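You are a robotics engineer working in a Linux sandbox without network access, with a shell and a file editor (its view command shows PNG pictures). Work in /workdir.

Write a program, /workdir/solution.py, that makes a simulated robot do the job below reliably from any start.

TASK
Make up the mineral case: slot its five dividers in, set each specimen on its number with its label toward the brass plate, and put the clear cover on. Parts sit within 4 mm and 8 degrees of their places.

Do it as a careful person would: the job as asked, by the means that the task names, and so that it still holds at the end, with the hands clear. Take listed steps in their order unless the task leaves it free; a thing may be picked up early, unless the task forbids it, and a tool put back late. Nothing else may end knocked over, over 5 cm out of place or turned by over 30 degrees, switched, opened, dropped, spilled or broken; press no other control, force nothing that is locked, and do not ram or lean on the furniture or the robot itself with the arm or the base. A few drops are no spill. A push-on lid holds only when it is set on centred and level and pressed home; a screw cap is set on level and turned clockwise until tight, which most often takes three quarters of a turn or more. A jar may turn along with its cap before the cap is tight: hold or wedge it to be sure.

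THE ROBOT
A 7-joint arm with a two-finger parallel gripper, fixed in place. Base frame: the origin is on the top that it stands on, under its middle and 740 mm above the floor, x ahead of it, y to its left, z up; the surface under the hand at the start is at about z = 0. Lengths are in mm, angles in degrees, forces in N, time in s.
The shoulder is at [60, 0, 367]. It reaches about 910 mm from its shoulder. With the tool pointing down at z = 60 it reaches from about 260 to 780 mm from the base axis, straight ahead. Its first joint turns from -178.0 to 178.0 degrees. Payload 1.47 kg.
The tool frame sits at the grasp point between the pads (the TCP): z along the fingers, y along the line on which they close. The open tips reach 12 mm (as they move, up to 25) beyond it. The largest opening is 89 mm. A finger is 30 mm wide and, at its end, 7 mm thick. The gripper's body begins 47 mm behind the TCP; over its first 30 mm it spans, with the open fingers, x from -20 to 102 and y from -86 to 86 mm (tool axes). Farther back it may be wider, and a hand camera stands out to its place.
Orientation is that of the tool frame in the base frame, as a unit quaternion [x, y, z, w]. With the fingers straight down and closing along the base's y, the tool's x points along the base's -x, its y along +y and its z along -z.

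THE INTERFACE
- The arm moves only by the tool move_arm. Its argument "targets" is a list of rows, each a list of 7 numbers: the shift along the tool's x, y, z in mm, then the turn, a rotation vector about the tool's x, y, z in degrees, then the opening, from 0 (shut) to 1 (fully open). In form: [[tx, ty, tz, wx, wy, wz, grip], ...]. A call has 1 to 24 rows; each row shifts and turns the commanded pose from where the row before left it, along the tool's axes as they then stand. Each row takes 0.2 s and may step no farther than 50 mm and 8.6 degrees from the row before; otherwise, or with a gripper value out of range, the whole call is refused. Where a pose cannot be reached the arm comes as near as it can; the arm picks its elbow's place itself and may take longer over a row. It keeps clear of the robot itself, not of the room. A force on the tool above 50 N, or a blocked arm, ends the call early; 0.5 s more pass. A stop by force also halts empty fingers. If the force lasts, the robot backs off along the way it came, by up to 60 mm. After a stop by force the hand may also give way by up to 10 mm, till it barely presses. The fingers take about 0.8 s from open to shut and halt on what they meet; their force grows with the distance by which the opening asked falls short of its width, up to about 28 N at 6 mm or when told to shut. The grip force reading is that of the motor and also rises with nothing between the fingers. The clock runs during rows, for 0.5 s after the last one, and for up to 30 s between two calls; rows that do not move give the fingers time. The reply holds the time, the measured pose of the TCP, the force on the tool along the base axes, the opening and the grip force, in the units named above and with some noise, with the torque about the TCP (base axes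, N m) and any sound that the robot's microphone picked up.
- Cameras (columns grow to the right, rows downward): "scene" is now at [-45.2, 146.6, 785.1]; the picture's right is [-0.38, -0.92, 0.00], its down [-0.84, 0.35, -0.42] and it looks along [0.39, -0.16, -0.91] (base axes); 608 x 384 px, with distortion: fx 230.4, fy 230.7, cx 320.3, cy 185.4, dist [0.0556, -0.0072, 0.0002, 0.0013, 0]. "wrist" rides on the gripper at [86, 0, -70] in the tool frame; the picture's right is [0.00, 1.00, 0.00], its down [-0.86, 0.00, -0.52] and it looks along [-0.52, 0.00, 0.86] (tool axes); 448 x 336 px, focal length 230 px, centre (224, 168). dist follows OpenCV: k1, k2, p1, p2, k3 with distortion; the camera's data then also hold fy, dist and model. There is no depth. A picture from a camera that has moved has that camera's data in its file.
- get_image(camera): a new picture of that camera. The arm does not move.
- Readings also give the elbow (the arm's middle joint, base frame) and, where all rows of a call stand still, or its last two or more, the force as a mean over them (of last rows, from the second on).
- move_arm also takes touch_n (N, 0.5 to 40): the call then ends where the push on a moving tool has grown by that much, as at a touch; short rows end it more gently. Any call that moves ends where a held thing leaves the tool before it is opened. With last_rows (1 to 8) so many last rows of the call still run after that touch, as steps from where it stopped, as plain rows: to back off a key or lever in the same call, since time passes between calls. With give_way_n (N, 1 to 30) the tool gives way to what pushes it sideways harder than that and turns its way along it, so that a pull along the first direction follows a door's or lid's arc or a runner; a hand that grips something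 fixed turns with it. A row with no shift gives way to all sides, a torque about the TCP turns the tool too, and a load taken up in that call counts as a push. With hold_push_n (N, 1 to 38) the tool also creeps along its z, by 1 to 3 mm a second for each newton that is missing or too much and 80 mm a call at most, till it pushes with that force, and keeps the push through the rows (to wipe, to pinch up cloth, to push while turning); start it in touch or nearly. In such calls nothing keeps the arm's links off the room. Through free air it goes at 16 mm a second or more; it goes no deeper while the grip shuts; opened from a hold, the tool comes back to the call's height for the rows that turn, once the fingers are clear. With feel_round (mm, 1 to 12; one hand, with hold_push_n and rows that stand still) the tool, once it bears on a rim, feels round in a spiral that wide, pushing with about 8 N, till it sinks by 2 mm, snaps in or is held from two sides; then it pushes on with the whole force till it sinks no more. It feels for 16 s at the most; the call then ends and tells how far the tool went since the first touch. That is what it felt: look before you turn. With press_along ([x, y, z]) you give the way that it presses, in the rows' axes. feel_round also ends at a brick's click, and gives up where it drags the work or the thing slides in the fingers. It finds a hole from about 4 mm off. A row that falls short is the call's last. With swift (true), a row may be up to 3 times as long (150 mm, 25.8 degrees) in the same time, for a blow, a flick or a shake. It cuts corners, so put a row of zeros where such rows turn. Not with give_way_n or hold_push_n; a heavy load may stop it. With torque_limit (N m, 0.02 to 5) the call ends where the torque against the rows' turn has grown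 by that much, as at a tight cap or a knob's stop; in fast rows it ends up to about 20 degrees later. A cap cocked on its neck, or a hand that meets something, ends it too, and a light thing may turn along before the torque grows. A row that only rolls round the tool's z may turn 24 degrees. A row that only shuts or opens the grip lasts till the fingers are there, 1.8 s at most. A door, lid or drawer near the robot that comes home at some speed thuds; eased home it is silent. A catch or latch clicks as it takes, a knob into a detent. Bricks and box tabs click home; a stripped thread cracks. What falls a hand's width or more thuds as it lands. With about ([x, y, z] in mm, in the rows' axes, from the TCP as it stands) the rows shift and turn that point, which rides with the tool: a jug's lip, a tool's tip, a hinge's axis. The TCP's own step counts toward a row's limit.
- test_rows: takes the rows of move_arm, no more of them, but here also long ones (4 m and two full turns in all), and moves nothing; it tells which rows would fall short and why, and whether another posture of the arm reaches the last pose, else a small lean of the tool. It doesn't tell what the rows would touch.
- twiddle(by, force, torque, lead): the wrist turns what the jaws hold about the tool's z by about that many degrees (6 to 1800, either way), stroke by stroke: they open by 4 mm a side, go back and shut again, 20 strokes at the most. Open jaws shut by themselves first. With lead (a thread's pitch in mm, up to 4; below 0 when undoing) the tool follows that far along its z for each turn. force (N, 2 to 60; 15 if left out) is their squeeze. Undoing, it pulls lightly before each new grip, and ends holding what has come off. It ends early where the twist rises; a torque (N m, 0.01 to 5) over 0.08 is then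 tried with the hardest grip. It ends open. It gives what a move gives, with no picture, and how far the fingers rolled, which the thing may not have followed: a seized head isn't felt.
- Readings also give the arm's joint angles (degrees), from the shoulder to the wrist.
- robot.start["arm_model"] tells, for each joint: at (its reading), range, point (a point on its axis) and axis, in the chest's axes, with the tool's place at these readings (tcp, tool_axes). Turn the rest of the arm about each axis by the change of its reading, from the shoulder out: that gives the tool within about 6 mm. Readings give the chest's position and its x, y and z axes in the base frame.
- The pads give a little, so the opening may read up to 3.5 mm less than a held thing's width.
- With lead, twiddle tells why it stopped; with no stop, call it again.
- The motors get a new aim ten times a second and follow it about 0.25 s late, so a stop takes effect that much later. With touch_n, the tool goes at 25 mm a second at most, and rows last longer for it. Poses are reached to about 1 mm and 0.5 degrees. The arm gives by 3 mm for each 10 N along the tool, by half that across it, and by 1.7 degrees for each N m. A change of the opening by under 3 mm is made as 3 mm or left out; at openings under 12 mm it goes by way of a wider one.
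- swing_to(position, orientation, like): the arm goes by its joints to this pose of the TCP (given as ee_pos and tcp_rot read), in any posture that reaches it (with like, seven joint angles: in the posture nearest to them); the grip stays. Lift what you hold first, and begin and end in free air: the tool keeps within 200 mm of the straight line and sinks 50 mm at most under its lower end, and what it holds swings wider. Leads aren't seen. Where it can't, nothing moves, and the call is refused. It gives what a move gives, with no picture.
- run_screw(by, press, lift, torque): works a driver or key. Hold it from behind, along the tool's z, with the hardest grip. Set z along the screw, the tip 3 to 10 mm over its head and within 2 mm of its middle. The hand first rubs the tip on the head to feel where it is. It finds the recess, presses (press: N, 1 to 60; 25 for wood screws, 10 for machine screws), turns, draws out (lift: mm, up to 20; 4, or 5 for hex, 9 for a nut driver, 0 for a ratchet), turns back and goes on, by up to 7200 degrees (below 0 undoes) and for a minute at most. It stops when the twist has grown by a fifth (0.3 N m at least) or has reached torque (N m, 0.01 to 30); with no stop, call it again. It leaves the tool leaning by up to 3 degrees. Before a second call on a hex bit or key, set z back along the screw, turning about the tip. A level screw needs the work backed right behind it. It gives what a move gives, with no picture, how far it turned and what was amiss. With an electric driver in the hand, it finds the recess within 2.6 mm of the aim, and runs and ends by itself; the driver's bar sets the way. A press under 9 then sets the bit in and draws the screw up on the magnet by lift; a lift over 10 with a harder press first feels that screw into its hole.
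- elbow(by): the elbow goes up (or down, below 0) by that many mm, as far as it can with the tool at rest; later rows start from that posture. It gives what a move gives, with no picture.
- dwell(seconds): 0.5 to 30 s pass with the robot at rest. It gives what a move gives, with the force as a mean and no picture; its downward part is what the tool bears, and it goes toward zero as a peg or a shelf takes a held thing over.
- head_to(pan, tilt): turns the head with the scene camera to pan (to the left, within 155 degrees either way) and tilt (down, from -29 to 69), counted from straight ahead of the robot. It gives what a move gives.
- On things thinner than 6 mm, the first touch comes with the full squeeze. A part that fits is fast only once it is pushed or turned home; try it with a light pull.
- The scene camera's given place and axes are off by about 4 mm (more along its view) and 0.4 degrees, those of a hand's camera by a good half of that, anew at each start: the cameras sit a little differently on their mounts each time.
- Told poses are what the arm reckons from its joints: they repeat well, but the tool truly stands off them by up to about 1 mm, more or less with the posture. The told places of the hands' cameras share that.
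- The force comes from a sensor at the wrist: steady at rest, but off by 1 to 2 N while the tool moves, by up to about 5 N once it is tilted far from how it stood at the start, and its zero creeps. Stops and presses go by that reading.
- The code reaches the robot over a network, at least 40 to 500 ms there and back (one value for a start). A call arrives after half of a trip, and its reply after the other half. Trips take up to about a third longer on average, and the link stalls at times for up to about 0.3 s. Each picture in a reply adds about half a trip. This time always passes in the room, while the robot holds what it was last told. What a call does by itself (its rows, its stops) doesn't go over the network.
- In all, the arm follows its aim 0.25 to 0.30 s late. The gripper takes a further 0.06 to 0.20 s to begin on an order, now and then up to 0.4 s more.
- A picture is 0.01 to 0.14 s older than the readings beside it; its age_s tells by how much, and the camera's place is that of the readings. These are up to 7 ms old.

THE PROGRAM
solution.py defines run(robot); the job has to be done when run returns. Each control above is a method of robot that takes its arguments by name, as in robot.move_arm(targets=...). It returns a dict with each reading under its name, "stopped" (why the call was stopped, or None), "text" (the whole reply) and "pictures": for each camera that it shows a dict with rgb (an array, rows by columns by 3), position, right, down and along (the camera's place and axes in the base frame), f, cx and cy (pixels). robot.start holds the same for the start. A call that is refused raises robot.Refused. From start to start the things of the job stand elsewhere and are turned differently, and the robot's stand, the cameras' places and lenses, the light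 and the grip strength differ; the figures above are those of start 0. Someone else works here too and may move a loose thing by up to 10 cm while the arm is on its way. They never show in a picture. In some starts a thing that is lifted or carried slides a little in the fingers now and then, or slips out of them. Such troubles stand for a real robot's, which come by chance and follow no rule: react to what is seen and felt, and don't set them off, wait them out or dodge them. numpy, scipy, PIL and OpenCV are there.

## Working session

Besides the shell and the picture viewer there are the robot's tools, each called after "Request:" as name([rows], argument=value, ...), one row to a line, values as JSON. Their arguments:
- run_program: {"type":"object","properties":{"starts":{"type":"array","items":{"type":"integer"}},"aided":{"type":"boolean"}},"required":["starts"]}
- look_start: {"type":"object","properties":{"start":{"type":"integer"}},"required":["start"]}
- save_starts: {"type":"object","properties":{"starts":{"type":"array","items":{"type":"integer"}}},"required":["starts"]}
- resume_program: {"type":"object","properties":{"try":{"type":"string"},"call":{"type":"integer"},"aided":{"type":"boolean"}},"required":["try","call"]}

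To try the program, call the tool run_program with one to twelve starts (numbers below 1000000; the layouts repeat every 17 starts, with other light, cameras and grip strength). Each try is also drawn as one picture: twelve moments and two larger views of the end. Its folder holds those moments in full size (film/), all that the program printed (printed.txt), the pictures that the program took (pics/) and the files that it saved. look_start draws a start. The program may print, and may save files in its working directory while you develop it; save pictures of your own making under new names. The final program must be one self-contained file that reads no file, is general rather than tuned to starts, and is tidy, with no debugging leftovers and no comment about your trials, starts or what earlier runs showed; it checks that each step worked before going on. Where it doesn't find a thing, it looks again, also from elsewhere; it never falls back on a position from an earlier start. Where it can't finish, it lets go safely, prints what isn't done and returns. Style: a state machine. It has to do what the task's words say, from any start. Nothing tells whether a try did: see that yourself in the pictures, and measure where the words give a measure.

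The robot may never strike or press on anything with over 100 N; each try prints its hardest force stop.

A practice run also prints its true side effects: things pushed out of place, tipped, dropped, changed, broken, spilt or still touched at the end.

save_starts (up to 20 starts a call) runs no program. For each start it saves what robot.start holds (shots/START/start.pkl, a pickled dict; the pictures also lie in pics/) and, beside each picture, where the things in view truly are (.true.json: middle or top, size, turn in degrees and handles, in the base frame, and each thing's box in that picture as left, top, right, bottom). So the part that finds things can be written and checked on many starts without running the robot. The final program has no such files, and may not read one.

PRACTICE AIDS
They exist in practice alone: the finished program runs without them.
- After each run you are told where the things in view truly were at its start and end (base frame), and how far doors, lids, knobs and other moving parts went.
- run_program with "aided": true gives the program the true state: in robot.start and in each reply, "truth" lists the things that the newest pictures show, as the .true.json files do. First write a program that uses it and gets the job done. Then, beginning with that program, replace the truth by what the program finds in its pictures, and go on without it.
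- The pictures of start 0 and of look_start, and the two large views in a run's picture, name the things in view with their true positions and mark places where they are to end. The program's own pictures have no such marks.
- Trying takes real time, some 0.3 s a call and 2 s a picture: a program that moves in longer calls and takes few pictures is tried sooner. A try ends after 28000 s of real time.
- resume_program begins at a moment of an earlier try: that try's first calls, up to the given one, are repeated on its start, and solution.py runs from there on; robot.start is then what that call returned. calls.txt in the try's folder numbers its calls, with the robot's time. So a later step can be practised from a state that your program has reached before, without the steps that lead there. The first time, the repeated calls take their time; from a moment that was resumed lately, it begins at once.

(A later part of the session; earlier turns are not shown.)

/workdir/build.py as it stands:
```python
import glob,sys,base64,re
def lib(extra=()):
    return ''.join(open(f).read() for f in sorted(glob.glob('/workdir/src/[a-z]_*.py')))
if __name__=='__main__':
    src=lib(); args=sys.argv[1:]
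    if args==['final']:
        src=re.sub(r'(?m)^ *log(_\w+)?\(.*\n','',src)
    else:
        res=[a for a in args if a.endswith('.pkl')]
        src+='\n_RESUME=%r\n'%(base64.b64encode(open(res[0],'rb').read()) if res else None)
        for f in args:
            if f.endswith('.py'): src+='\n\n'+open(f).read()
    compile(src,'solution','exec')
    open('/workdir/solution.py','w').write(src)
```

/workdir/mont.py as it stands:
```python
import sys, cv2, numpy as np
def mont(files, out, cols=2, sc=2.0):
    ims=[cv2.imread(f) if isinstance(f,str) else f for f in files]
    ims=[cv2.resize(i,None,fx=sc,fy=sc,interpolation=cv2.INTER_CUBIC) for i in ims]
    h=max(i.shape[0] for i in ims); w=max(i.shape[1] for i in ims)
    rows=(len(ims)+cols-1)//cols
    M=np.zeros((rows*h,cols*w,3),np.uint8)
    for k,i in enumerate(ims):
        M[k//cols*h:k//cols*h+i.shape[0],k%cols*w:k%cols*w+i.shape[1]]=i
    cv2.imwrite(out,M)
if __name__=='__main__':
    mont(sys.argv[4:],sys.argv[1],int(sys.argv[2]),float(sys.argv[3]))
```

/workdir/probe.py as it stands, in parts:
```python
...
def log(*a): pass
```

```bash
cd /workdir && cat src/n_scene.py devwrap.py L.py
```

```text
# ---------------------------------------------------------------- knowing where things are

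WANTED = {'long': 1, 'specimen': 10, 'cover': 1, 'short': 4}
LEAST_SCORE = {'long': 0.55, 'specimen': 0.35, 'cover': 0.55, 'short': 0.47}
LEAST_QUALITY = {'long': 0.42, 'specimen': 0.4, 'cover': 0.38, 'short': 0.42, 'case': 0.35}
TURN_DOUBT = {'long': 0.4, 'specimen': 2.0, 'cover': 0.4, 'short': 0.8, 'case': 0.4}    # degrees to a millimetre


class Scene:
    """What is known of the room, the case and the parts, and the ways of looking for them."""

    def __init__(self, arm):
        self.arm = arm
        start = arm.robot.start['pictures']
        self.first_pictures = [Picture(start['scene']), Picture(start['wrist'], gap=arm.gap)]
        self.room = Room(find_bench(self.first_pictures)[1])
        self.expect_anything(True)
        self.scale, self.shapes = 1.0, make_shapes(1.0)
        self.case, self.case_pictures, self.digits = None, [], []
        self.parts, self.lost = [], []
        self.overviews, self.proposals, self.rejected, self.tried = [], [], [], []
        self.load = None

    def expect_anything(self, unknown):
        """While parts are unaccounted for, the hand keeps above the height of the tallest."""
        self.room.things.pop('unknown', None)
        if unknown:
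            self.room.things['unknown'] = [Box(self.room.bench, (-700, -500, -50), (700, 500, KNOB_TOP - 8))]

    def place(self, part, T):
        part.T = T
        self.room.things[part] = part.boxes()

    def forget(self, part):
        self.room.things.pop(part, None)
        if part in self.parts:
            self.parts.remove(part)
            self.lost.append(part)

    def missing(self):
        return [kind for kind, count in WANTED.items() if sum(part.kind == kind for part in self.parts) < count]

    def seat(self, part):
        return self.case @ seat_in_case(part.kind, part.number, self.scale)

    def place_case(self, T):
        for part in self.parts:
            if part.seated:
                self.place(part, T @ inv(self.case) @ part.T)
        self.case = T
        self.room.things['case'] = [Box(T, *self.scale * np.array(bulk)) for bulk in [slab(PLINTH, 0, FLOOR)] + wall_slabs()]

    def hiders(self, subject):
        boxes = [PLATE, COLUMN, self.room.leaflet]
        for name, more in self.room.things.items():
            if name not in (subject, 'unknown') and getattr(name, 'kind', None) != 'cover':
                boxes += more
        return boxes

    def fit(self, part, pictures, doubt, guess=None):
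        """Fits a part that stands level, within about doubt millimetres of where it is thought to be."""
        spread = (doubt, doubt, 0.25, 0, 0, doubt * TURN_DOUBT[part.kind])
        guess = part.T if guess is None else guess
        near = [box for box in self.hiders(part) if box.distance(guess[:3, 3]) < 200]
        fit = Fit(self.shapes[part.kind], guess, pictures, spread, hiders=near)
        fit.T = upright(*fit.T[:2, 3], guess[2, 3], yaw_of(fit.T))
        fit.good = fit.quality > LEAST_QUALITY[part.kind] and fit.count >= 14
        return fit

    def follow_case(self, picture, in_hand=()):
        """Corrects the case's pose by a picture; returns False if the picture shows that it is not there."""
        shape = case_shape(self.scale, self.digits, [part for part in self.parts if part.seated and part.kind in HALF_LENGTH])
        near, far = (Fit(shape, self.case, [picture], (doubt, doubt, 0.15, 0, 0, 0.3 * doubt),
                         hiders=self.hiders('case') + list(in_hand)) for doubt in (0.6, 4.0))
        log('  case', near.quality, near.count, near.move, 'far', far.quality, far.move, 'err', err_case(near.T))
        fit = far if far.quality > near.quality + 0.05 else near
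        if fit.count < 25:
            return True
        if fit.quality > 0.4:
            self.place_case(upright(*fit.T[:2, 3], self.case[2, 3], yaw_of(fit.T)))
        return fit.quality > 0.4

    def find_case(self):
        """Looks for the case around where it was; returns whether it is found."""
        for distance in (300, 400, 480):
            picture = self.look(apply(self.case, (0, 0, FLOOR)), distance)
            rough = picture and self.spot_case([picture])
            if rough is not None:
                self.place_case(rough)
                picture = self.look(apply(self.case, (0, 0, FLOOR)), 220)
                if picture is not None and self.follow_case(picture):
                    return True
        return False

    def in_seat(self, part, picture):
        """Whether a picture shows a part in its seat; None if it doesn't show enough of the seat."""
        shape = self.shapes['label' if part.kind == 'specimen' else part.kind]
        fit = Fit(shape, self.seat(part), [picture], (1.0, 1.0, 0.3, 0, 0, TURN_DOUBT[part.kind]), hiders=self.hiders(part))
        named = clear_best(likeness(picture, fit.T, self.scale)) if part.kind == 'specimen' else None
        log('  seat', part, fit.quality, fit.count, fit.move, named, 'err', err(part, self.seat(part), True))
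        if fit.count < 10:
            return None
        return fit.quality > 0.3 and np.abs(fit.move[:2]).max() < 3.3 and named in (None, part.number)

    def look(self, target, distance, leans=(25, 10, 40, -10), yaws=range(0, 360, 20)):
        """A picture of a point from about this distance; None if the hand can't get there."""
        for farther, tries in ((1, leans), (1.25, (25, 5, 45, -15, -35, 65))):
            views = viewpoints(self.room, np.asarray(target), distance * farther, self.arm.gap, tries, yaws, self.arm.q)
            for _, q in views[:2] + views[2:14:3]:
                if self.arm.travel(self.room, q, self.load):
                    return self.arm.picture()
        return None

    def overview(self, target, distance):
        picture = self.look(target, distance)
        if picture is not None:
            self.overviews.append(picture)
        return picture

    def measure_room(self):
        room = self.room
        self.overview(apply(room.bench, (0, -20, 0)), 470)
        room.bench = find_bench(self.first_pictures + self.overviews)[1]
        fit_room(room, self.overviews)
        room.slack = 25.0
        for side in (-330, 330):
            self.overview(apply(room.bench, (side, -10, 0)), 470)
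        if fit_room(room, self.overviews) < 0.2:
            raise Setback('the mat is not where it seemed to be')
        room.slack = 0.0
        self.expect_anything(True)

    def spot_case(self, pictures):
        """The case's rough pose in any of these pictures, or None."""
        fits = []
        for picture in pictures:
            for _, T in candidates('case', self.room, picture)[:2]:
                for other_way in (0, 180):
                    for shift in (-6, 6):
                        guess = T @ upright(0, shift, 0, other_way)
                        if self.case is None or abs(wrap(yaw_of(guess) - yaw_of(self.case))) < 90:
                            fit = Fit(self.shapes['case'], guess, [picture], (4, 4, 0, 0, 0, 1.5), hiders=(PLATE, COLUMN))
                            digits = len(digit_spots(picture, fit.T)) if fit.quality > 0.3 else 0
                            fits.append((fit.quality * min(1, fit.count / 60) + digits / 40, fit.T))
        score, T = max(fits, key=lambda fit: fit[0], default=(0, None))
        return T if score > LEAST_QUALITY['case'] else None

    def measure_case(self, rough):
        """Looks at the empty case from all sides, which also tells how the camera sits on the hand."""
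        middle, heading = apply(rough, (0, 0, FLOOR)), yaw_of(rough)
        for turn, distance, leans in ((90, 200, (0, 12, -15)), (0, 240, (28, 15, 40)), (270, 200, (28, 12, 40)),
                                      (180, 240, (0, 15, -15))):
            picture = self.look(middle, distance, leans, heading + turn + np.array([0, -20, 20, -40, 40]))
            if picture is not None:
                self.case_pictures.append(picture)
        self.case = rough
        self.calibrate()

    def calibrate(self, table=None):
        found = calibrate(self.case_pictures + self.overviews[:3], self.case, table)
        if found is None or found[3] > 0.2:
            self.case = None
            raise Setback('the numbers in the case are not clear')
        self.arm.mount, case, self.scale, _ = found
        for picture in self.case_pictures + self.overviews + [p for part in self.parts for p in part.pictures]:
            picture.mount = self.arm.mount
        self.room.bench[2, 3] = case[2, 3]
        self.shapes, self.digits = make_shapes(self.scale), digit_outlines(self.case_pictures, case, self.scale)
        self.place_case(case)
        for part in self.parts:
            part.T[2, 3] = case[2, 3]
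            self.place(part, self.fit(part, part.pictures, 1.0).T)

    def is_taken(self, part):
        """Whether a part would stand inside the case or another part."""
        length, width = np.maximum(2 * np.array(part.slabs()[0][1][:2]) - 7, 1)
        points = plane_grid(raised(part.T, 3), length, width, 4)
        boxes = [boxes[0] for name, boxes in self.room.things.items() if name not in (part, 'unknown')]
        inside = np.array([box.distance(points) < 1.5 for box in boxes]).any(0)
        return inside.mean() > (0.3 if part.kind in HALF_LENGTH else 0.02) or not self.room.on_bench(part.T[:3, 3], 5)

    def propose(self, picture):
        """Notes the places where a picture seems to show parts of the kinds that are missing."""
        for kind in self.missing():
            for score, T in candidates(kind, self.room, picture)[:25]:
                part = Part(kind, T)
                if score < LEAST_SCORE[kind] or (kind != 'cover' and self.is_taken(part)):
                    continue
                guesses = [T @ upright(0, 0, 0, yaw) for yaw in range(0, 180, 4)] if kind == 'cover' else [T]
                if kind == 'specimen':
                    guesses.append(T @ upright(0, 2 * LABEL_Y, 0, 180))
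                fit = max((self.fit(part, [picture], 4 if kind == 'cover' else 2.5, guess) for guess in guesses),
                          key=lambda fit: fit.quality * min(1, fit.count / 45))
                if fit.quality > LEAST_QUALITY[kind] - 0.06:
                    part.T = fit.T
                    self.proposals.append((score + fit.quality, part))

    def next_proposal(self):
        """The most likely of the noted places that is still of interest, or None."""
        missing = self.missing()
        self.proposals = [(merit, part) for merit, part in self.proposals
                          if part.kind in missing and not self.is_taken(part)
                          and not any(kind == part.kind and apart(T, part.T) < 5 for kind, T in self.rejected)]
        if not self.proposals:
            return None
        kind = min((part.kind for _, part in self.proposals), key=missing.index)
        best = max(merit for merit, part in self.proposals if part.kind == kind)
        likely = [(merit, part) for merit, part in self.proposals if part.kind == kind and merit > min(best, 1.35) - 0.2]
        _, nearest = min(likely, key=lambda proposal: apart(proposal[1].T, self.arm.T))
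        _, chosen = max((proposal for proposal in likely if apart(proposal[1].T, nearest.T) < 45), key=lambda p: p[0])
        self.proposals = [(merit, part) for merit, part in self.proposals if part is not chosen]
        return chosen

    def close_view(self, part, attempt):
        heading, sideways = yaw_of(part.T), np.array([0, 15, -15, 30, -30, 180, 195, 165, 210, 150])
        if part.kind == 'specimen':
            leans = ((25, 12, 38), (12, 0, 38), (38, 0, -15))[attempt % 3]
            label = apply(part.T, (0, -6, BASE_HEIGHT))
            yaws = range(0, 360, 20) if attempt == 0 else heading + 90 + np.arange(-80, 81, 20)
            return self.look(label, 185, leans, yaws)
        distance = {'short': 190, 'long': 215, 'cover': 235}[part.kind]
        leans = ((25, 12, 38), (8, 38, -8))[attempt % 2]
        top = apply(part.T, (0, 0, part.slabs()[0][1][2]))
        picture = self.look(top, distance, leans, heading + 90 + sideways + 40 * (attempt % 2))
        return picture or self.look(top, distance + 50, leans)

    def inspect(self, part):
        """Looks closely at a part, to be sure of it and of its pose; returns whether it is there."""
        part.pictures, doubts, scores = [], 0, 0
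        for attempt in range(4):
            picture = self.close_view(part, attempt)
            fit = picture and self.fit(part, [picture], 3.0)
            if not (fit and fit.good) or (part.kind in HALF_LENGTH and not ends_sharply([picture], part.kind, fit.T, self.scale)):
                doubts += 1
                if doubts > 1 + len(part.pictures) or (fit and fit.count > 20 and fit.quality < 0.25):
                    return False
                continue
            part.pictures.append(picture)
            part.T = fit.T if len(part.pictures) == 1 else self.fit(part, part.pictures, 1.0, fit.T).T
            if part.kind == 'specimen':
                seen = likeness(picture, fit.T, self.scale)
                part.number, scores = clear_best(seen), scores + seen
                if part.number is not None:
                    return True
            elif part.kind != 'cover' or len(part.pictures) > 1:
                return True
        unclaimed = set(range(len(MINERALS))) - {other.number for other in self.parts if other.kind == 'specimen'}
        if part.kind == 'specimen' and len(part.pictures) > 2 and len(unclaimed) == 1:
            part.number = unclaimed.pop()
            return scores[part.number] >= scores.max() - 0.2
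        return False

    def admit(self, part):
        """Takes an inspected part into the list, in place of an older record of the same one."""
        for other in self.parts[:]:
            if other.kind == part.kind != 'short' and other.number == part.number:
                self.forget(other)
        for other in self.lost[:]:
            if other.kind == part.kind and (part.kind == 'short' or other.number == part.number):
                part.failures, part.shunned = other.failures, other.shunned
                self.lost.remove(other)
        self.parts.append(part)
        self.place(part, part.T)
        if part.kind in HALF_LENGTH:
            self.room.stands += part.boxes()

    def least_seen(self, distance):
        """The middle of the largest stretch of bench that no overview has shown well; None if none is left."""
        grid = plane_grid(raised(self.room.bench, BASE_HEIGHT), 1200, 860, 20)
        unseen = self.room.on_bench(grid, 22) & (np.linalg.norm(grid - SHOULDER, axis=-1) < 1000)
        unseen &= PLATE.distance(grid + 70 * UP) > 0
        for picture in self.overviews:
            ray = picture.eye - grid
            near = (np.linalg.norm(ray, axis=-1) < 1.25 * distance) & (unit(ray)[..., 2] > 0.72)
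            unseen &= ~ndimage.binary_erosion(picture.covers(grid, self.room) & near, np.ones((3, 3)), border_value=1)
        for target in self.tried:
            unseen &= np.linalg.norm(grid - target, axis=-1) > 70
        if unseen.sum() < 3:
            return None
        density = ndimage.gaussian_filter(unseen.astype(float), distance / 90, mode='constant') * unseen
        self.tried.append(grid[np.unravel_index(np.argmax(density), density.shape)])
        return self.tried[-1]

    def find_parts(self, hint=None, rounds=3):
        """Looks over the bench, again and from nearer, until every part is found; returns whether all are."""
        if hint is not None:
            self.overviews, self.proposals, self.rejected = [], [], []
            self.overview(hint, 330)
        fresh, self.tried = self.overviews[:], []
        for distance in (470, 330, 250)[:max(1, rounds)]:
            while True:
                for picture in fresh:
                    self.propose(picture)
                while (part := self.next_proposal()) is not None:
                    guess = part.T
                    if self.inspect(part):
                        self.admit(part)
                    else:
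                        self.rejected.append((part.kind, guess))
                        log('rejected', part.kind, guess[:3, 3])
                if not self.missing():
                    return True
                target = self.least_seen(distance)
                if target is None or (rounds == 0 and len(self.tried) > 2):
                    break
                log('overview', distance, target, self.missing())
                fresh = list(filter(None, [self.overview(target, distance)]))
            fresh, self.tried, self.rejected = [], [], []
        return False
import pickle as _pickle, time as _time
_LOG=open('log.txt','w'); np.set_printoptions(precision=1,suppress=True,linewidth=220)
def log(*a): print('[%d]'%SPY.n,*[('%.2f'%x if isinstance(x,(float,np.floating)) else x) for x in a],file=_LOG,flush=True)
class _Spy:
    def __init__(s,r): s.r=r; s.start=r.start; s.Refused=r.Refused; s.rec=[('start',{},r.start)]; s.n=0; s.truth=[]; s.seen=[]; s.f=open('trace.txt','w')
    def __getattr__(s,name):
        def call(**kw):
            try: o=getattr(s.r,name)(**kw)
            except s.Refused as e:
                print('   REFUSED',name,e,file=s.f,flush=True); raise
            s.n+=1; s.rec.append((name,kw,o))
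            if 'truth' in o and name=='get_image': s.truth=o['truth']; s.seen=o['truth']+s.seen[:400]
            if 'ee_pos' in o: print(s.n,name,o['t'],o['ee_pos'],'q',np.round(o['joint angles']).astype(int).tolist(),'F',o['wrist_force'],o['wrist_torque'],'gap',o['finger_gap'],o['grasp_force'],(o['stopped'] or '')[:90],[l for l in o['text'].split('\n') if 'sound' in l or 'hear' in l] or '',file=s.f,flush=True)
            else: print(s.n,name,o['text'][:200],file=s.f,flush=True)
            return o
        return call
_run=run
def run(robot):
    global SPY
    SPY=_Spy(robot)
    try: _resume(SPY) if _RESUME else _run(SPY)
    except Exception:
        import traceback; log(traceback.format_exc()); print('CRASH')
    finally:
        for k in range(0,len(SPY.rec),150): _pickle.dump(SPY.rec[k:k+150],open('rec%04d.pkl'%k,'wb'))

def err(p,T=None,recent=False):
    T=p.T if T is None else T
    key=MINERALS[p.number][0] if p.kind=='specimen' and p.number is not None else p.kind
    c=[t for t in (SPY.truth if recent else SPY.seen) if key in t['name'] and ('cover' in t['name'])==(key=='cover')]
    if not c: return None
    t=min(c,key=lambda t:np.linalg.norm(t['centre'][:2]-T[:2,3])) if key in('short','specimen') else c[0]
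    h=t['size'][2]/2
    return np.r_[apply(T,(0,0,(CRYSTALS[p.number][0]/2 if p.kind=='specimen' and p.number is not None else h)))-t['centre'],wrap(yaw_of(T)-t['yaw'],360 if p.kind=='specimen' else 180),tilt_of(T),t['tilt']]
def log_parts(S):
    for p in S.parts: log(' ',p,p.T[:3,3],round(yaw_of(p.T),1),len(p.pictures),err(p))
def log_state(J):
    S=J.scene
    _pickle.dump(dict(bench=S.room.bench,leaflet=S.room.leaflet.__dict__,case=S.case,digits=S.digits,scale=S.scale,mount=J.arm.mount,q=J.arm.q,grip=J.arm.grip,parts=[(p.kind,p.number,p.T,p.seated) for p in S.parts]),open('state%04d.pkl'%SPY.n,'wb'))

def _resume(robot):
    import base64
    d=_pickle.loads(base64.b64decode(_RESUME))
    J=Job.__new__(Job); J.arm=arm=Arm(robot); arm.mount=d['mount']; arm.grip=d['grip']
    _fb,_P=find_bench,Picture
    globals()['find_bench']=lambda p:(1,d['bench']); globals()['Picture']=lambda *a,**k:None
    st=robot.start; robot.start=dict(st,pictures=dict(scene=None,wrist=None))
    J.__init__(robot); globals()['find_bench']=_fb; globals()['Picture']=_P
    J.arm.mount=d['mount']; J.arm.grip=d['grip']; S=J.scene; S.room.slack=0; S.room.leaflet.__dict__=d['leaflet']; S.scale=d['scale']; S.shapes=make_shapes(S.scale)
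    S.expect_anything(False); S.digits=d['digits']; S.case=d['case']; S.place_case(d['case'])
    for k,n,T,seated in d['parts']:
        p=Part(k,T); p.number=n; p.seated=seated; S.parts.append(p); S.place(p,T)
    J.run(J.choose)

def err_case(T):
    c=[t for t in SPY.truth if t['name']=='mineral case']
    return np.r_[apply(T,(0,-6,9.5))-c[0]['centre'],wrap(yaw_of(T)-c[0]['yaw'])] if c else None
def log_picture(J,tag):
    J.arm.picture(); log('  '+tag,'err',err(J.part,J.arm.T@inv(J.hold) if J.hold is not None else None,True))
import build, pickle, json, glob, sys, time
exec(compile(build.lib(),'lib','exec'))
from mont import mont
np.set_printoptions(precision=2,suppress=True,linewidth=200)
def show(colour): return np.clip(np.exp(colour)-6,0,255).astype(np.uint8)[::-1,:,::-1].copy()
def truth(s):
    T={}
    for c in ('scene','wrist'):
        for t in json.load(open(f'/workdir/shots/{s}/pics/000_{c}.true.json'))['things']: T[(t['name'],tuple(t['centre']))]=t
    return list(T.values())
def runs(): return sorted(glob.glob('/workdir/runs/*/pics.pkl'))[3:] if 0 else [f for f in sorted(glob.glob('/workdir/runs/*/pics.pkl')) if int(f.split('/')[-2][:3])>=9]
def load(f): return pickle.load(open(f,'rb'))
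def name(f): return f.split('start')[1].split('/')[0]
def draw(P,shape,T,fit=None,size=80,px=320,centre=None):
    c=P.project(apply(T,shape.middle.mean(0) if centre is None else centre)[None])[0]; k=px/size
    A=np.array([[k,0,px/2-k*c[0]],[0,k,px/2-k*c[1]]]); im=cv2.warpAffine(np.uint8(255*(P.rgb[:,:,::-1]/255)**.75),A,(px,px),flags=cv2.INTER_CUBIC)
    idx=edge_evidence(shape,T,P,T,np.zeros(6),())[0]
    ag=dict(zip(fit.pieces,fit.agree)) if fit is not None and fit.count else {}
    for i in idx:
        a,b=P.project(apply(T,[shape.middle[i]-.35*shape.half[i],shape.middle[i]+.35*shape.half[i]]))@A[:,:2].T+A[:,2]
        cv2.line(im,np.int32(a*16),np.int32(b*16),(0,255,0) if ag.get(i,1)>.4 else (0,0,255),1,cv2.LINE_AA,4)
    return im
def text(im,s,row=0): cv2.putText(im,s,(2,12+14*row),0,.45,(0,255,255)); return im
def cal(): return pickle.load(open('/workdir/cal.pkl','rb'))
import re
class Run:
    def __init__(s,d):
        s.d=d=glob.glob('/workdir/runs/'+d+'*')[0]; s.rec=sum((load(f) for f in sorted(glob.glob(d+'/rec*.pkl'))),[]); s.log=open(d+'/log.txt').read()
        s.states={int(f[-8:-4]):load(f) for f in sorted(glob.glob(d+'/state*.pkl'))}
        s.st=s.states[min(s.states)] if s.states else None
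        s.mount=s.st['mount'] if s.st else np.eye(4)
    def state(s,n): return s.states[max([k for k in s.states if k<=n] or [min(s.states)])]
    def reading(s,n):
        while 'ee_pos' not in s.rec[n][2]: n-=1
        return s.rec[n][2]
    def tool(s,n): r=s.reading(n); return pose(Rotation.from_quat(r['tcp_rot']).as_matrix(),r['ee_pos'])
    def pic(s,n): return Picture(s.rec[n][2]['pictures']['wrist'],s.mount,s.reading(n)['finger_gap'])
    def pics(s): return [n for n,r in enumerate(s.rec) if r[0]=='get_image']
    def calls(s,word): return [int(m) for m in re.findall(r'(?m)^\[(\d+)\] +'+word,s.log)]
    def truth(s,n): return s.rec[n][2].get('truth',[])
def log(*a): pass
def world(f):
    d=load(f); S=Scene.__new__(Scene); S.room=room=Room(d['bench']); room.slack=0; room.leaflet.__dict__=d['leaflet']; S.scale=d['scale']; S.parts=[]
    fix=lambda T:upright(*T[:3,3],yaw_of(T))
    S.case=fix(d['case']); S.place_case(S.case)
    for k,n,T,seated in d['parts']:
        p=Part(k,fix(T)); p.number=n; p.seated=seated; S.parts.append(p); S.place(p,p.T)
    return S,d['q']
```

```bash
cd /workdir && python3 build.py devwrap.py; ls runs | tail -8; df -h /workdir | tail -1; du -sh runs
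```

```text
015_start37
016_start35
016_start39
017_start102
017_start103
017_start104
017_start105
018_start102
/dev/vda        252G  2.0G   80G   3% /
464M	runs
```

Request:
run_program(starts=[106,102], aided=true)

```text
start 106: the program ran to its end; ended at 814 s after 554 calls; force stops 0; side effects: none; picture: runs/019_start106/film.png
truly, at the start (base frame, mm): mineral case middle [274.0, -149.0, 1.0], turned 176.0 degrees; short divider middle [466.0, -301.0, 1.0], turned -96.0 degrees; short divider middle [321.0, -372.0, 1.0], turned -95.0 degrees; short divider middle [288.0, -371.0, 1.0], turned -82.0 degrees; short divider middle [228.0, -371.0, 1.0], turned -82.0 degrees; long divider middle [307.0, -289.0, 1.0], turned -172.0 degrees; talc specimen middle [44.0, -184.0, 10.0], turned 30.0 degrees; gypsum specimen middle [455.0, -52.0, 10.0], turned 120.0 degrees; calcite specimen middle [-28.0, -260.0, 9.0], turned 58.0 degrees; fluorite specimen middle [633.0, -391.0, 9.0], turned -78.0 degrees; apatite specimen middle [513.0, 24.0, 10.0], turned -169.0 degrees; feldspar specimen middle [-187.0, -204.0, 10.0], turned 165.0 degrees; quartz specimen middle [713.0, -445.0, 11.0], turned 5.0 degrees; topaz specimen middle [530.0, -182.0, 11.0], turned -56.0 degrees; corundum specimen middle [547.0, -351.0, 10.0], turned -28.0 degrees; diamond specimen middle [737.0, -230.0, 9.0], turned -95.0 degrees
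truly, at the end (base frame, mm): mineral case middle [273.0, -149.0, 1.0], turned 176.0 degrees; short divider middle [345.0, -160.0, 7.0], turned -94.0 degrees; short divider middle [201.0, -151.0, 7.0], turned -94.0 degrees; short divider middle [297.0, -157.0, 7.0], turned -94.0 degrees; short divider middle [249.0, -154.0, 7.0], turned -94.0 degrees; long divider middle [273.0, -156.0, 7.0], turned 176.0 degrees; talc specimen middle [367.0, -185.0, 16.0], turned 177.0 degrees; gypsum specimen middle [320.0, -183.0, 16.0], turned 176.0 degrees; calcite specimen middle [272.0, -181.0, 15.0], turned 176.0 degrees; fluorite specimen middle [224.0, -177.0, 15.0], turned 176.0 degrees; apatite specimen middle [176.0, -174.0, 16.0], turned 176.0 degrees; feldspar specimen middle [370.0, -138.0, 16.0], turned 176.0 degrees; quartz specimen middle [323.0, -136.0, 17.0], turned 176.0 degrees; topaz specimen middle [275.0, -133.0, 17.0], turned 176.0 degrees; corundum specimen middle [227.0, -129.0, 16.0], turned 176.0 degrees; diamond specimen middle [179.0, -126.0, 15.0], turned 176.0 degrees

start 102: the program ran to its end; ended at 1375 s after 922 calls; force stops 0; side effects: mineral cover is still touched; picture: runs/019_start102/film.png
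truly, at the start (base frame, mm): mineral case middle [224.0, 26.0, 9.0], turned -93.0 degrees; short divider middle [413.0, 94.0, 9.0], turned 0.0 degrees; short divider middle [408.0, 66.0, 9.0], turned -2.0 degrees; short divider middle [414.0, -2.0, 9.0], turned -8.0 degrees; short divider middle [406.0, -115.0, 9.0], turned -3.0 degrees; long divider middle [335.0, 4.0, 9.0], turned -90.0 degrees; gypsum specimen middle [320.0, 374.0, 18.0], turned 73.0 degrees; calcite specimen middle [153.0, -393.0, 17.0], turned -49.0 degrees; fluorite specimen middle [81.0, 297.0, 17.0], turned -156.0 degrees; apatite specimen middle [360.0, 178.0, 18.0], turned 149.0 degrees; feldspar specimen middle [385.0, -179.0, 18.0], turned 42.0 degrees; quartz specimen middle [168.0, 440.0, 19.0], turned -51.0 degrees; topaz specimen middle [296.0, 300.0, 19.0], turned -89.0 degrees; corundum specimen middle [403.0, 405.0, 18.0], turned 73.0 degrees; diamond specimen middle [493.0, 291.0, 17.0], turned -119.0 degrees; mineral leaflet middle [578.0, 35.0, 129.0], turned -89.0 degrees
truly, at the end (base frame, mm): mineral case middle [233.0, 25.0, 9.0], turned -91.0 degrees; short divider middle [240.0, 49.0, 15.0], turned -1.0 degrees; short divider middle [241.0, 97.0, 15.0], turned 179.0 degrees; short divider middle [238.0, -47.0, 15.0], turned -1.0 degrees; short divider middle [239.0, 1.0, 15.0], turned -1.0 degrees; long divider middle [239.0, 25.0, 15.0], turned -91.0 degrees; talc specimen middle [265.0, 121.0, 24.0], turned -92.0 degrees; gypsum specimen middle [264.0, 73.0, 24.0], turned -92.0 degrees; calcite specimen middle [263.0, 24.0, 23.0], turned -90.0 degrees; fluorite specimen middle [262.0, -23.0, 23.0], turned -92.0 degrees; apatite specimen middle [262.0, -72.0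, 24.0], turned -91.0 degrees; feldspar specimen middle [217.0, 122.0, 24.0], turned -91.0 degrees; quartz specimen middle [217.0, 73.0, 25.0], turned -92.0 degrees; topaz specimen middle [215.0, 26.0, 25.0], turned -92.0 degrees; corundum specimen middle [214.0, -23.0, 24.0], turned -90.0 degrees; diamond specimen middle [215.0, -71.0, 23.0], turned -91.0 degrees
```

View /workdir/runs/019_start106/film.png

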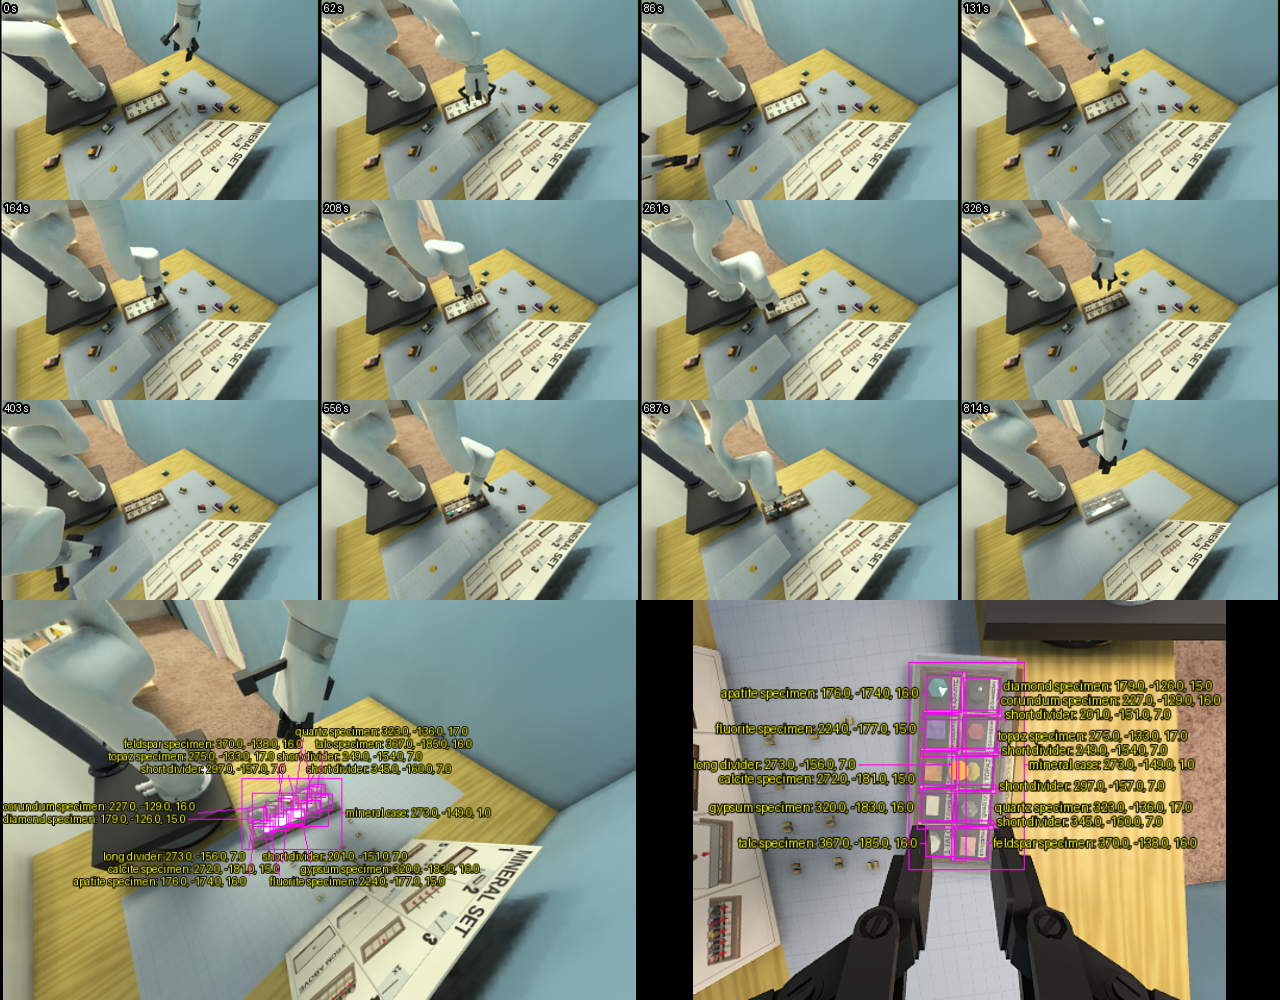

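```bash
cd /workdir; cat > ev.sh <<'E'
#!/bin/bash
for d in runs/$1*; do echo "== $d"; grep -E "SETBACK|SLID|NOT IN|NO PLAN|no way|no route|refused|blocked|will not|Traceback|Error|touched|staged|found again|DONE" $d/log.txt | cut -c1-${2:-150} | head -${3:-25}; done
E
chmod +x ev.sh; ./ev.sh 019 130 60
```

```text
== runs/019_start102
[126]   blocked err [ 0.5 -0.1  2.4  0.1  0.   0. ]
[135]   blocked err [ 0.8 -0.6  2.7  0.   0.6  0. ]
[144]   blocked err [ 0.3 -0.5  3.1  0.1  0.2  2. ]
[150]   blocked err [ 0.4 -0.4  2.7  0.1  0.1  0. ]
[157]   blocked err [ 0.5 -0.2  2.6  0.   0.2  0. ]
[164]   blocked err [ 0.8 -0.   2.4  0.   0.3  0. ]
[173]   blocked err [-0.3 -0.8  3.5  0.1  0.3  2. ]
[182]   blocked err [ 0.4 -0.3  2.3  0.   0.5  5. ]
[186]   blocked err [ 0.3 -0.1  2.8 -0.1  0.1  4. ]
[194]   blocked err [ 0.5 -0.3  2.7  0.   0.3  4. ]
[198]   blocked err [ 1.  -0.9  2.6  0.   0.3  2. ]
[207]   blocked err [0.9 0.1 1.9 0.1 0.3 5. ]
[216]   blocked err [ 1.6 -0.4  2.  -0.4  0.2  8. ]
[225]   blocked err [ 1.1 -0.6  1.8 -0.1  0.1  8. ]
[229]   blocked err [ 1.1 -0.1  2.4 -0.6  0.3  8. ]
[236]   blocked err [ 1.  -0.   2.6 -0.1  0.1  8. ]
[239] it will not go in
[249]   blocked err [ 0.4  0.4  2.6 -0.1  0.2  3. ]
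[258]   blocked err [0.3 0.4 2.2 0.2 0.3 3. ]
[267]   blocked err [ 0.6 -0.1  2.2  0.2  0.3  0. ]
[276]   blocked err [ 0.4  0.6  2.  -0.   0.2  0. ]
[283]   blocked err [ 0.8 -0.4  2.  -0.   0.2  0. ]
[292]   blocked err [ 0.2 -0.1  2.1  0.1  0.3  0. ]
[303]   staged 0.64 23 [ 1.2  0.8  0.  -0.   0.  -0.3] err [-0.4  0.3  0.  -0.3  0.   0. ]
[422] refused [ 29.4  21.2  21.8 147.7  -5.5  -5.8 -19.1] [ 50.9   0.3 -10.8 161.  -72.1  15.2 117. ]
[422] refused [ 29.4  21.2  21.8 147.7  -5.5  -5.8 -19.1] [ 46.6   1.3  -9.3 162.1 -81.6  13.8 124.1]
[422] no way to carry False
[434]   staged 0.49 31 [ 0.4 -1.1 -0.1 -0.  -0.  -0.6] err [ 0.1 -0.5  0.5 -0.6  0.   0. ]
[450] refused [-123.3   18.8   38.6  156.7   -7.3   -7.3  -32. ] [ -58.5   -4.2   -2.3  165.7 -116.5    2.9  123.2]
[451] refused [-137.5   12.6   56.   161.7   -8.5   -5.5  -26.4] [ -61.2   -6.3    0.6  168.9 -134.9    3.4  141.9]
[451] no way to carry False
[463]   staged 0.59 37 [ 1.3 -1.5 -0.1 -0.  -0.  -0.3] err [ 0.7  0.2  0.  -0.3  0.   0. ]
[478] SETBACK the held thing left the tool; the commanded pose is now the measured one [ 87.3 324.4 118.6]
[486]   found again True specimen 4 (fluorite) [ 87.8 329.8   0. ] [-0.2  0.8  0.  -0.1  0.   0. ]
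[600]   SLID [ 7.2 -0.2 -1.9  1.3 13.6  0. ]
[608]   blocked err [ 7.5 -1.3 -0.7  0.5  0.3 11. ]
[617]   blocked err [ 8.4 -0.8 -1.7  0.7  0.1 10. ]
[626]   blocked err [ 7.9 -0.8 -1.1  0.7  0.1  9. ]
[635]   blocked err [ 8.3 -1.5 -1.6 -0.1  0.1  8. ]
[644]   blocked err [ 7.7 -0.9 -1.5  0.8  0.3  9. ]
[653]   blocked err [ 7.9 -1.1 -2.4  0.   0.4  7. ]
[655]   SLID [ 2.  -0.6  0.9  0.6  2.8  7. ]
[657]   blocked err [ 1.7 -0.6  0.7  1.   0.3 10. ]
[666]   blocked err [ 1.9 -0.8  1.2  0.6  0.2  9. ]
[675]   blocked err [ 2.5 -0.3  0.8  0.7  0.2 11. ]
[701] SETBACK the held thing left the tool; the commanded pose is now the measured one [428.9 247.6 105.3]
[709]   found again True specimen 9 (corundum) [436.9 331.7   0. ] [-0.1  0.7  0.  -0.1  0.   0. ]
[723] SETBACK the held thing left the tool; the commanded pose is now the measured one [367.3  47.3 123.3]
[731]   found again True specimen 9 (corundum) [416.9  52.9   0. ] [ 0.9 -0.1  0.  -0.   0.   0. ]
[767] no route [ 49.8  37.3 -16.3 104.8   7.1  48.9 149.9] [  7.2   3.8  -0.4 164.8 141.9 -16.1 -45. ]
[767] no way to carry False
[779]   staged 0.64 47 [-0.3  0.4 -0.2 -0.  -0.   0.2] err [0.5 0.2 0.  0.2 0.  0. ]
[791] SETBACK stopped in row 5: the held thing left the tool; the commanded pose is now the measured one [253.2 392.2  86.3]
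[799]   found again True specimen 2 (gypsum) [257.4 396.2   0. ] [ 0.4  0.2  0.5 -0.3  0.   0. ]
[894] no route [  0.9 -16.4   4.9 168.4   5.2  47.9   3. ] [  -9.7  -20.8   -2.7  158.2   11.5   65.4 -159. ]
[894] no route [  0.9 -16.4   4.9 168.4   5.2  47.9   3. ] [ 23.8 -22.    6.3 159.2 -11.2  64.9 156. ]
[894] no route [  0.9 -16.4   4.9 168.4   5.2  47.9   3. ] [  4.9 -18.2  17.  155.2  -3.3  65.9 162. ]
[894] no route [  0.9 -16.4   4.9 168.4   5.2  47.9   3. ] [ 33.7 -29.    4.5 164.8 -16.2  63.9 147. ]
[896] no route [ -2.5 -23.6  -0.1 161.9   3.8  51.2  15. ] [ 16.1 -27.9   5.6 145.4  -5.5  86.1 162. ]
[896] no route [ -2.5 -23.6  -0.1 161.9   3.8  51.2  15. ] [   7.1  -27.6  -10.5  144.9    3.    86.1 -162. ]
== runs/019_start106
[180]   blocked err [0.9 0.2 0.7 0.4 0.  0. ]
[360]   blocked err [-0.6  0.5  0.6  0.5  0.4  0. ]
[416]   blocked err [-0.8  1.5 -0.1 -0.5  0.4  1. ]
[425]   blocked err [-0.9  1.7  0.6 -0.6  0.3  2. ]
[434]   blocked err [-0.7  1.2 -0.7  0.5  0.5  4. ]
[443]   blocked err [-0.3  1.8 -0.1  0.5  0.2  6. ]
[452]   blocked err [-0.8  2.  -0.3  0.3  0.2  6. ]
[461]   blocked err [-0.6  1.7 -0.5 -0.2  0.4  6. ]
[470]   blocked err [-0.3  1.8 -0.4 -0.2  0.6  4. ]
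[479]   blocked err [-0.7  1.5 -0.8 -0.2  0.   4. ]
[488]   blocked err [-0.7  1.3 -0.8 -0.5  0.5  3. ]
[554] DONE
```

```bash
cd /workdir && grep -n -E "felt|cal " runs/019_start102/log.txt | cut -c1-160; awk -F'[][]' '$2>=108 && $2<=160' runs/019_start102/log.txt | cut -c1-230 | grep -v STATE
```

```text
5:[15] cal [ 2.1 -0.3 -0.2] [230.   26.1  -0.8] -92.86 1.0000
8:[56] felt 0.12 seen -0.82 [-0.5  0.1 -0.3] 17.50
9:[57] cal [ 2.1  0.  -1. ] [230.1  25.9   0. ] -92.87 1.0004
[110]   standoff 0.76 26 [-0.2 -0.2  0.   0.  -0.   0. ] err [ 0.3 -0.4  0.   0.2  0.   0. ]
[113]   between 0.73 19 [-0.  -0.1 -0.   0.  -0.  -0. ] err [ 0.3 -0.4  0.   0.2  0.   0. ]
[114]   closed 2.80 3.00 [-0.9 -0.4 -0.1] [ 0.5  0.2 -0.6]
[115]   on table 0.81 7 [ 0.1 -0.1  0.   0.   0.   0. ] err [ 0.5 -0.5  0.   0.2  0.   0. ]
[117]   hold 0.72 7 [-0.1  0.2 -0.  -0.1 -0.   0.1] slid 0.72 7 [-0.1  0.2 -0.3 -0.1  0.5  0.1] gap 2.80 err [-0.4 -0.7  0.7  0.2  0.5  0. ] then [-0.2 -0.5  0.7  0.1  0.4  0. ]
[119]   hold 0.64 7 [-0.2  0.4 -0.1 -0.2 -0.   0.2] slid 0.69 7 [-0.2  0.4 -0.4 -0.2  0.8  0.3] gap 2.80 err [-0.  -0.4  3.1  0.1  0.2  1. ] then [ 0.2  0.1  3.  -0.2  0.2  1. ]
[119]   case 0.73 460 [-0.2 -0.1 -0.  -0.   0.   0. ] far 0.73 [-0.2 -0.1 -0.  -0.   0.   0. ] err [0.1 0.3 0.5 0.1]
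[124]   entry err [ 0.6 -0.8  3.1  0.1  0.   1. ]
[125]   down (0, 0) [ 0.6 -0.1  2.4] [-0.5 -0.3  0.1] [ 0.1 -0.1 -0. ] 3.10
[126]   blocked err [ 0.5 -0.1  2.4  0.1  0.   0. ]
[128]   hold 0.69 7 [-0.4  0.3 -0.1 -0.1 -0.1  0.1] slid 0.69 7 [-0.4  0.3 -0.7 -0.1  1.1  0.2] gap 3.10 err [-0.4 -0.8  2.7  0.1  0.   0. ] then [-0.  -0.6  2.7 -0.1  0.   0. ]
[128]   case 0.71 458 [ 0.2  0.1 -0.1 -0.   0.   0. ] far 0.71 [ 0.2  0.1 -0.1 -0.   0.   0. ] err [0.2 0.1 0.4 0.1]
[133]   entry err [ 0.3 -0.1  2.4  0.1  0.2  0. ]
[134]   down (0, 0) [ 1.  -0.3  2.7] [-0.8 -0.6 -0.1] [ 0.1 -0.1 -0. ] 3.10
[135]   blocked err [ 0.8 -0.6  2.7  0.   0.6  0. ]
[137]   hold 0.68 7 [-0.2  0.4 -0.1 -0.2 -0.   0.2] slid 0.68 7 [-0.3  0.4 -0.2 -0.1  0.7  0.3] gap 3.10 err [-0.2 -0.7  2.6  0.   0.6  0. ] then [ 0.  -0.3  2.6 -0.2  0.7  0. ]
[137]   case 0.71 460 [ 0.   0.1 -0.1 -0.   0.  -0. ] far 0.71 [ 0.   0.1 -0.1 -0.   0.  -0. ] err [0.3 0.1 0.4 0.1]
[142]   entry err [0.7 0.  2.3 0.1 0.2 1. ]
[143]   down (1.2, 0) [ 1.3 -0.2 15.1] [-0.6 -0.8 -0.4] [ 0.1 -0.1 -0.1] 3.10
[144]   blocked err [ 0.3 -0.5  3.1  0.1  0.2  2. ]
[146]   hold 0.69 7 [-0.3  0.1 -0.1 -0.1 -0.1  0.1] slid 0.69 7 [-0.4  0.1 -0.5 -0.1  0.5  0.1] gap 3.10 err [ 0.  -0.6  3.4  0.1  0.2  2. ] then [ 0.4 -0.5  3.4 -0.   0.2  2. ]
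[146]   case 0.72 458 [ 0.2 -0.  -0.1 -0.   0.   0. ] far 0.72 [ 0.2 -0.  -0.1 -0.   0.   0. ] err [ 0.2 -0.1  0.4  0.1]
[148]   entry err [-0.1 -0.5  3.1  0.   0.2  3. ]
[149]   down (-1.2, 0) [-0.6 -0.   2.7] [-0.4 -0.7 -0.1] [ 0.1 -0.  -0.1] 3.10
[150]   blocked err [ 0.4 -0.4  2.7  0.1  0.1  0. ]
[152]   hold 0.70 7 [-0.3  0.2 -0.1 -0.1 -0.   0.1] slid 0.73 7 [-0.3  0.1 -0.7 -0.1  1.1  0.2] gap 3.10 err [-0.2 -0.1  2.8  0.1  0.1  0. ] then [ 0.1  0.1  2.8 -0.   0.1  0. ]
[152]   case 0.71 457 [-0.2 -0.5 -0.1 -0.   0.  -0.1] far 0.71 [-0.2 -0.5 -0.1 -0.   0.  -0.1] err [-0.2  0.1  0.4  0. ]
[155]   entry err [ 0.4 -0.2  3.2  0.1  0.1  0. ]
[156]   down (0, 1.2) [1.  1.1 2.6] [-0.4 -0.9  0.4] [ 0.1  0.  -0. ] 3.10
[157]   blocked err [ 0.5 -0.2  2.6  0.   0.2  0. ]
[159]   hold 0.68 7 [-0.5  0.1 -0.2 -0.1 -0.1  0.1] slid 0.72 7 [-0.6  0.1 -0.4 -0.1  0.3  0.1] gap 3.10 err [ 0.4 -0.2  3.4 -0.1  0.3  0. ] then [ 0.9 -0.1  3.3 -0.2  0.4  0. ]
[159]   case 0.71 461 [-0.8  0.4 -0.1 -0.   0.   0.1] far 0.71 [-0.8  0.4 -0.1 -0.   0.   0.1] err [ 0.3 -0.1  0.4  0.1]
```

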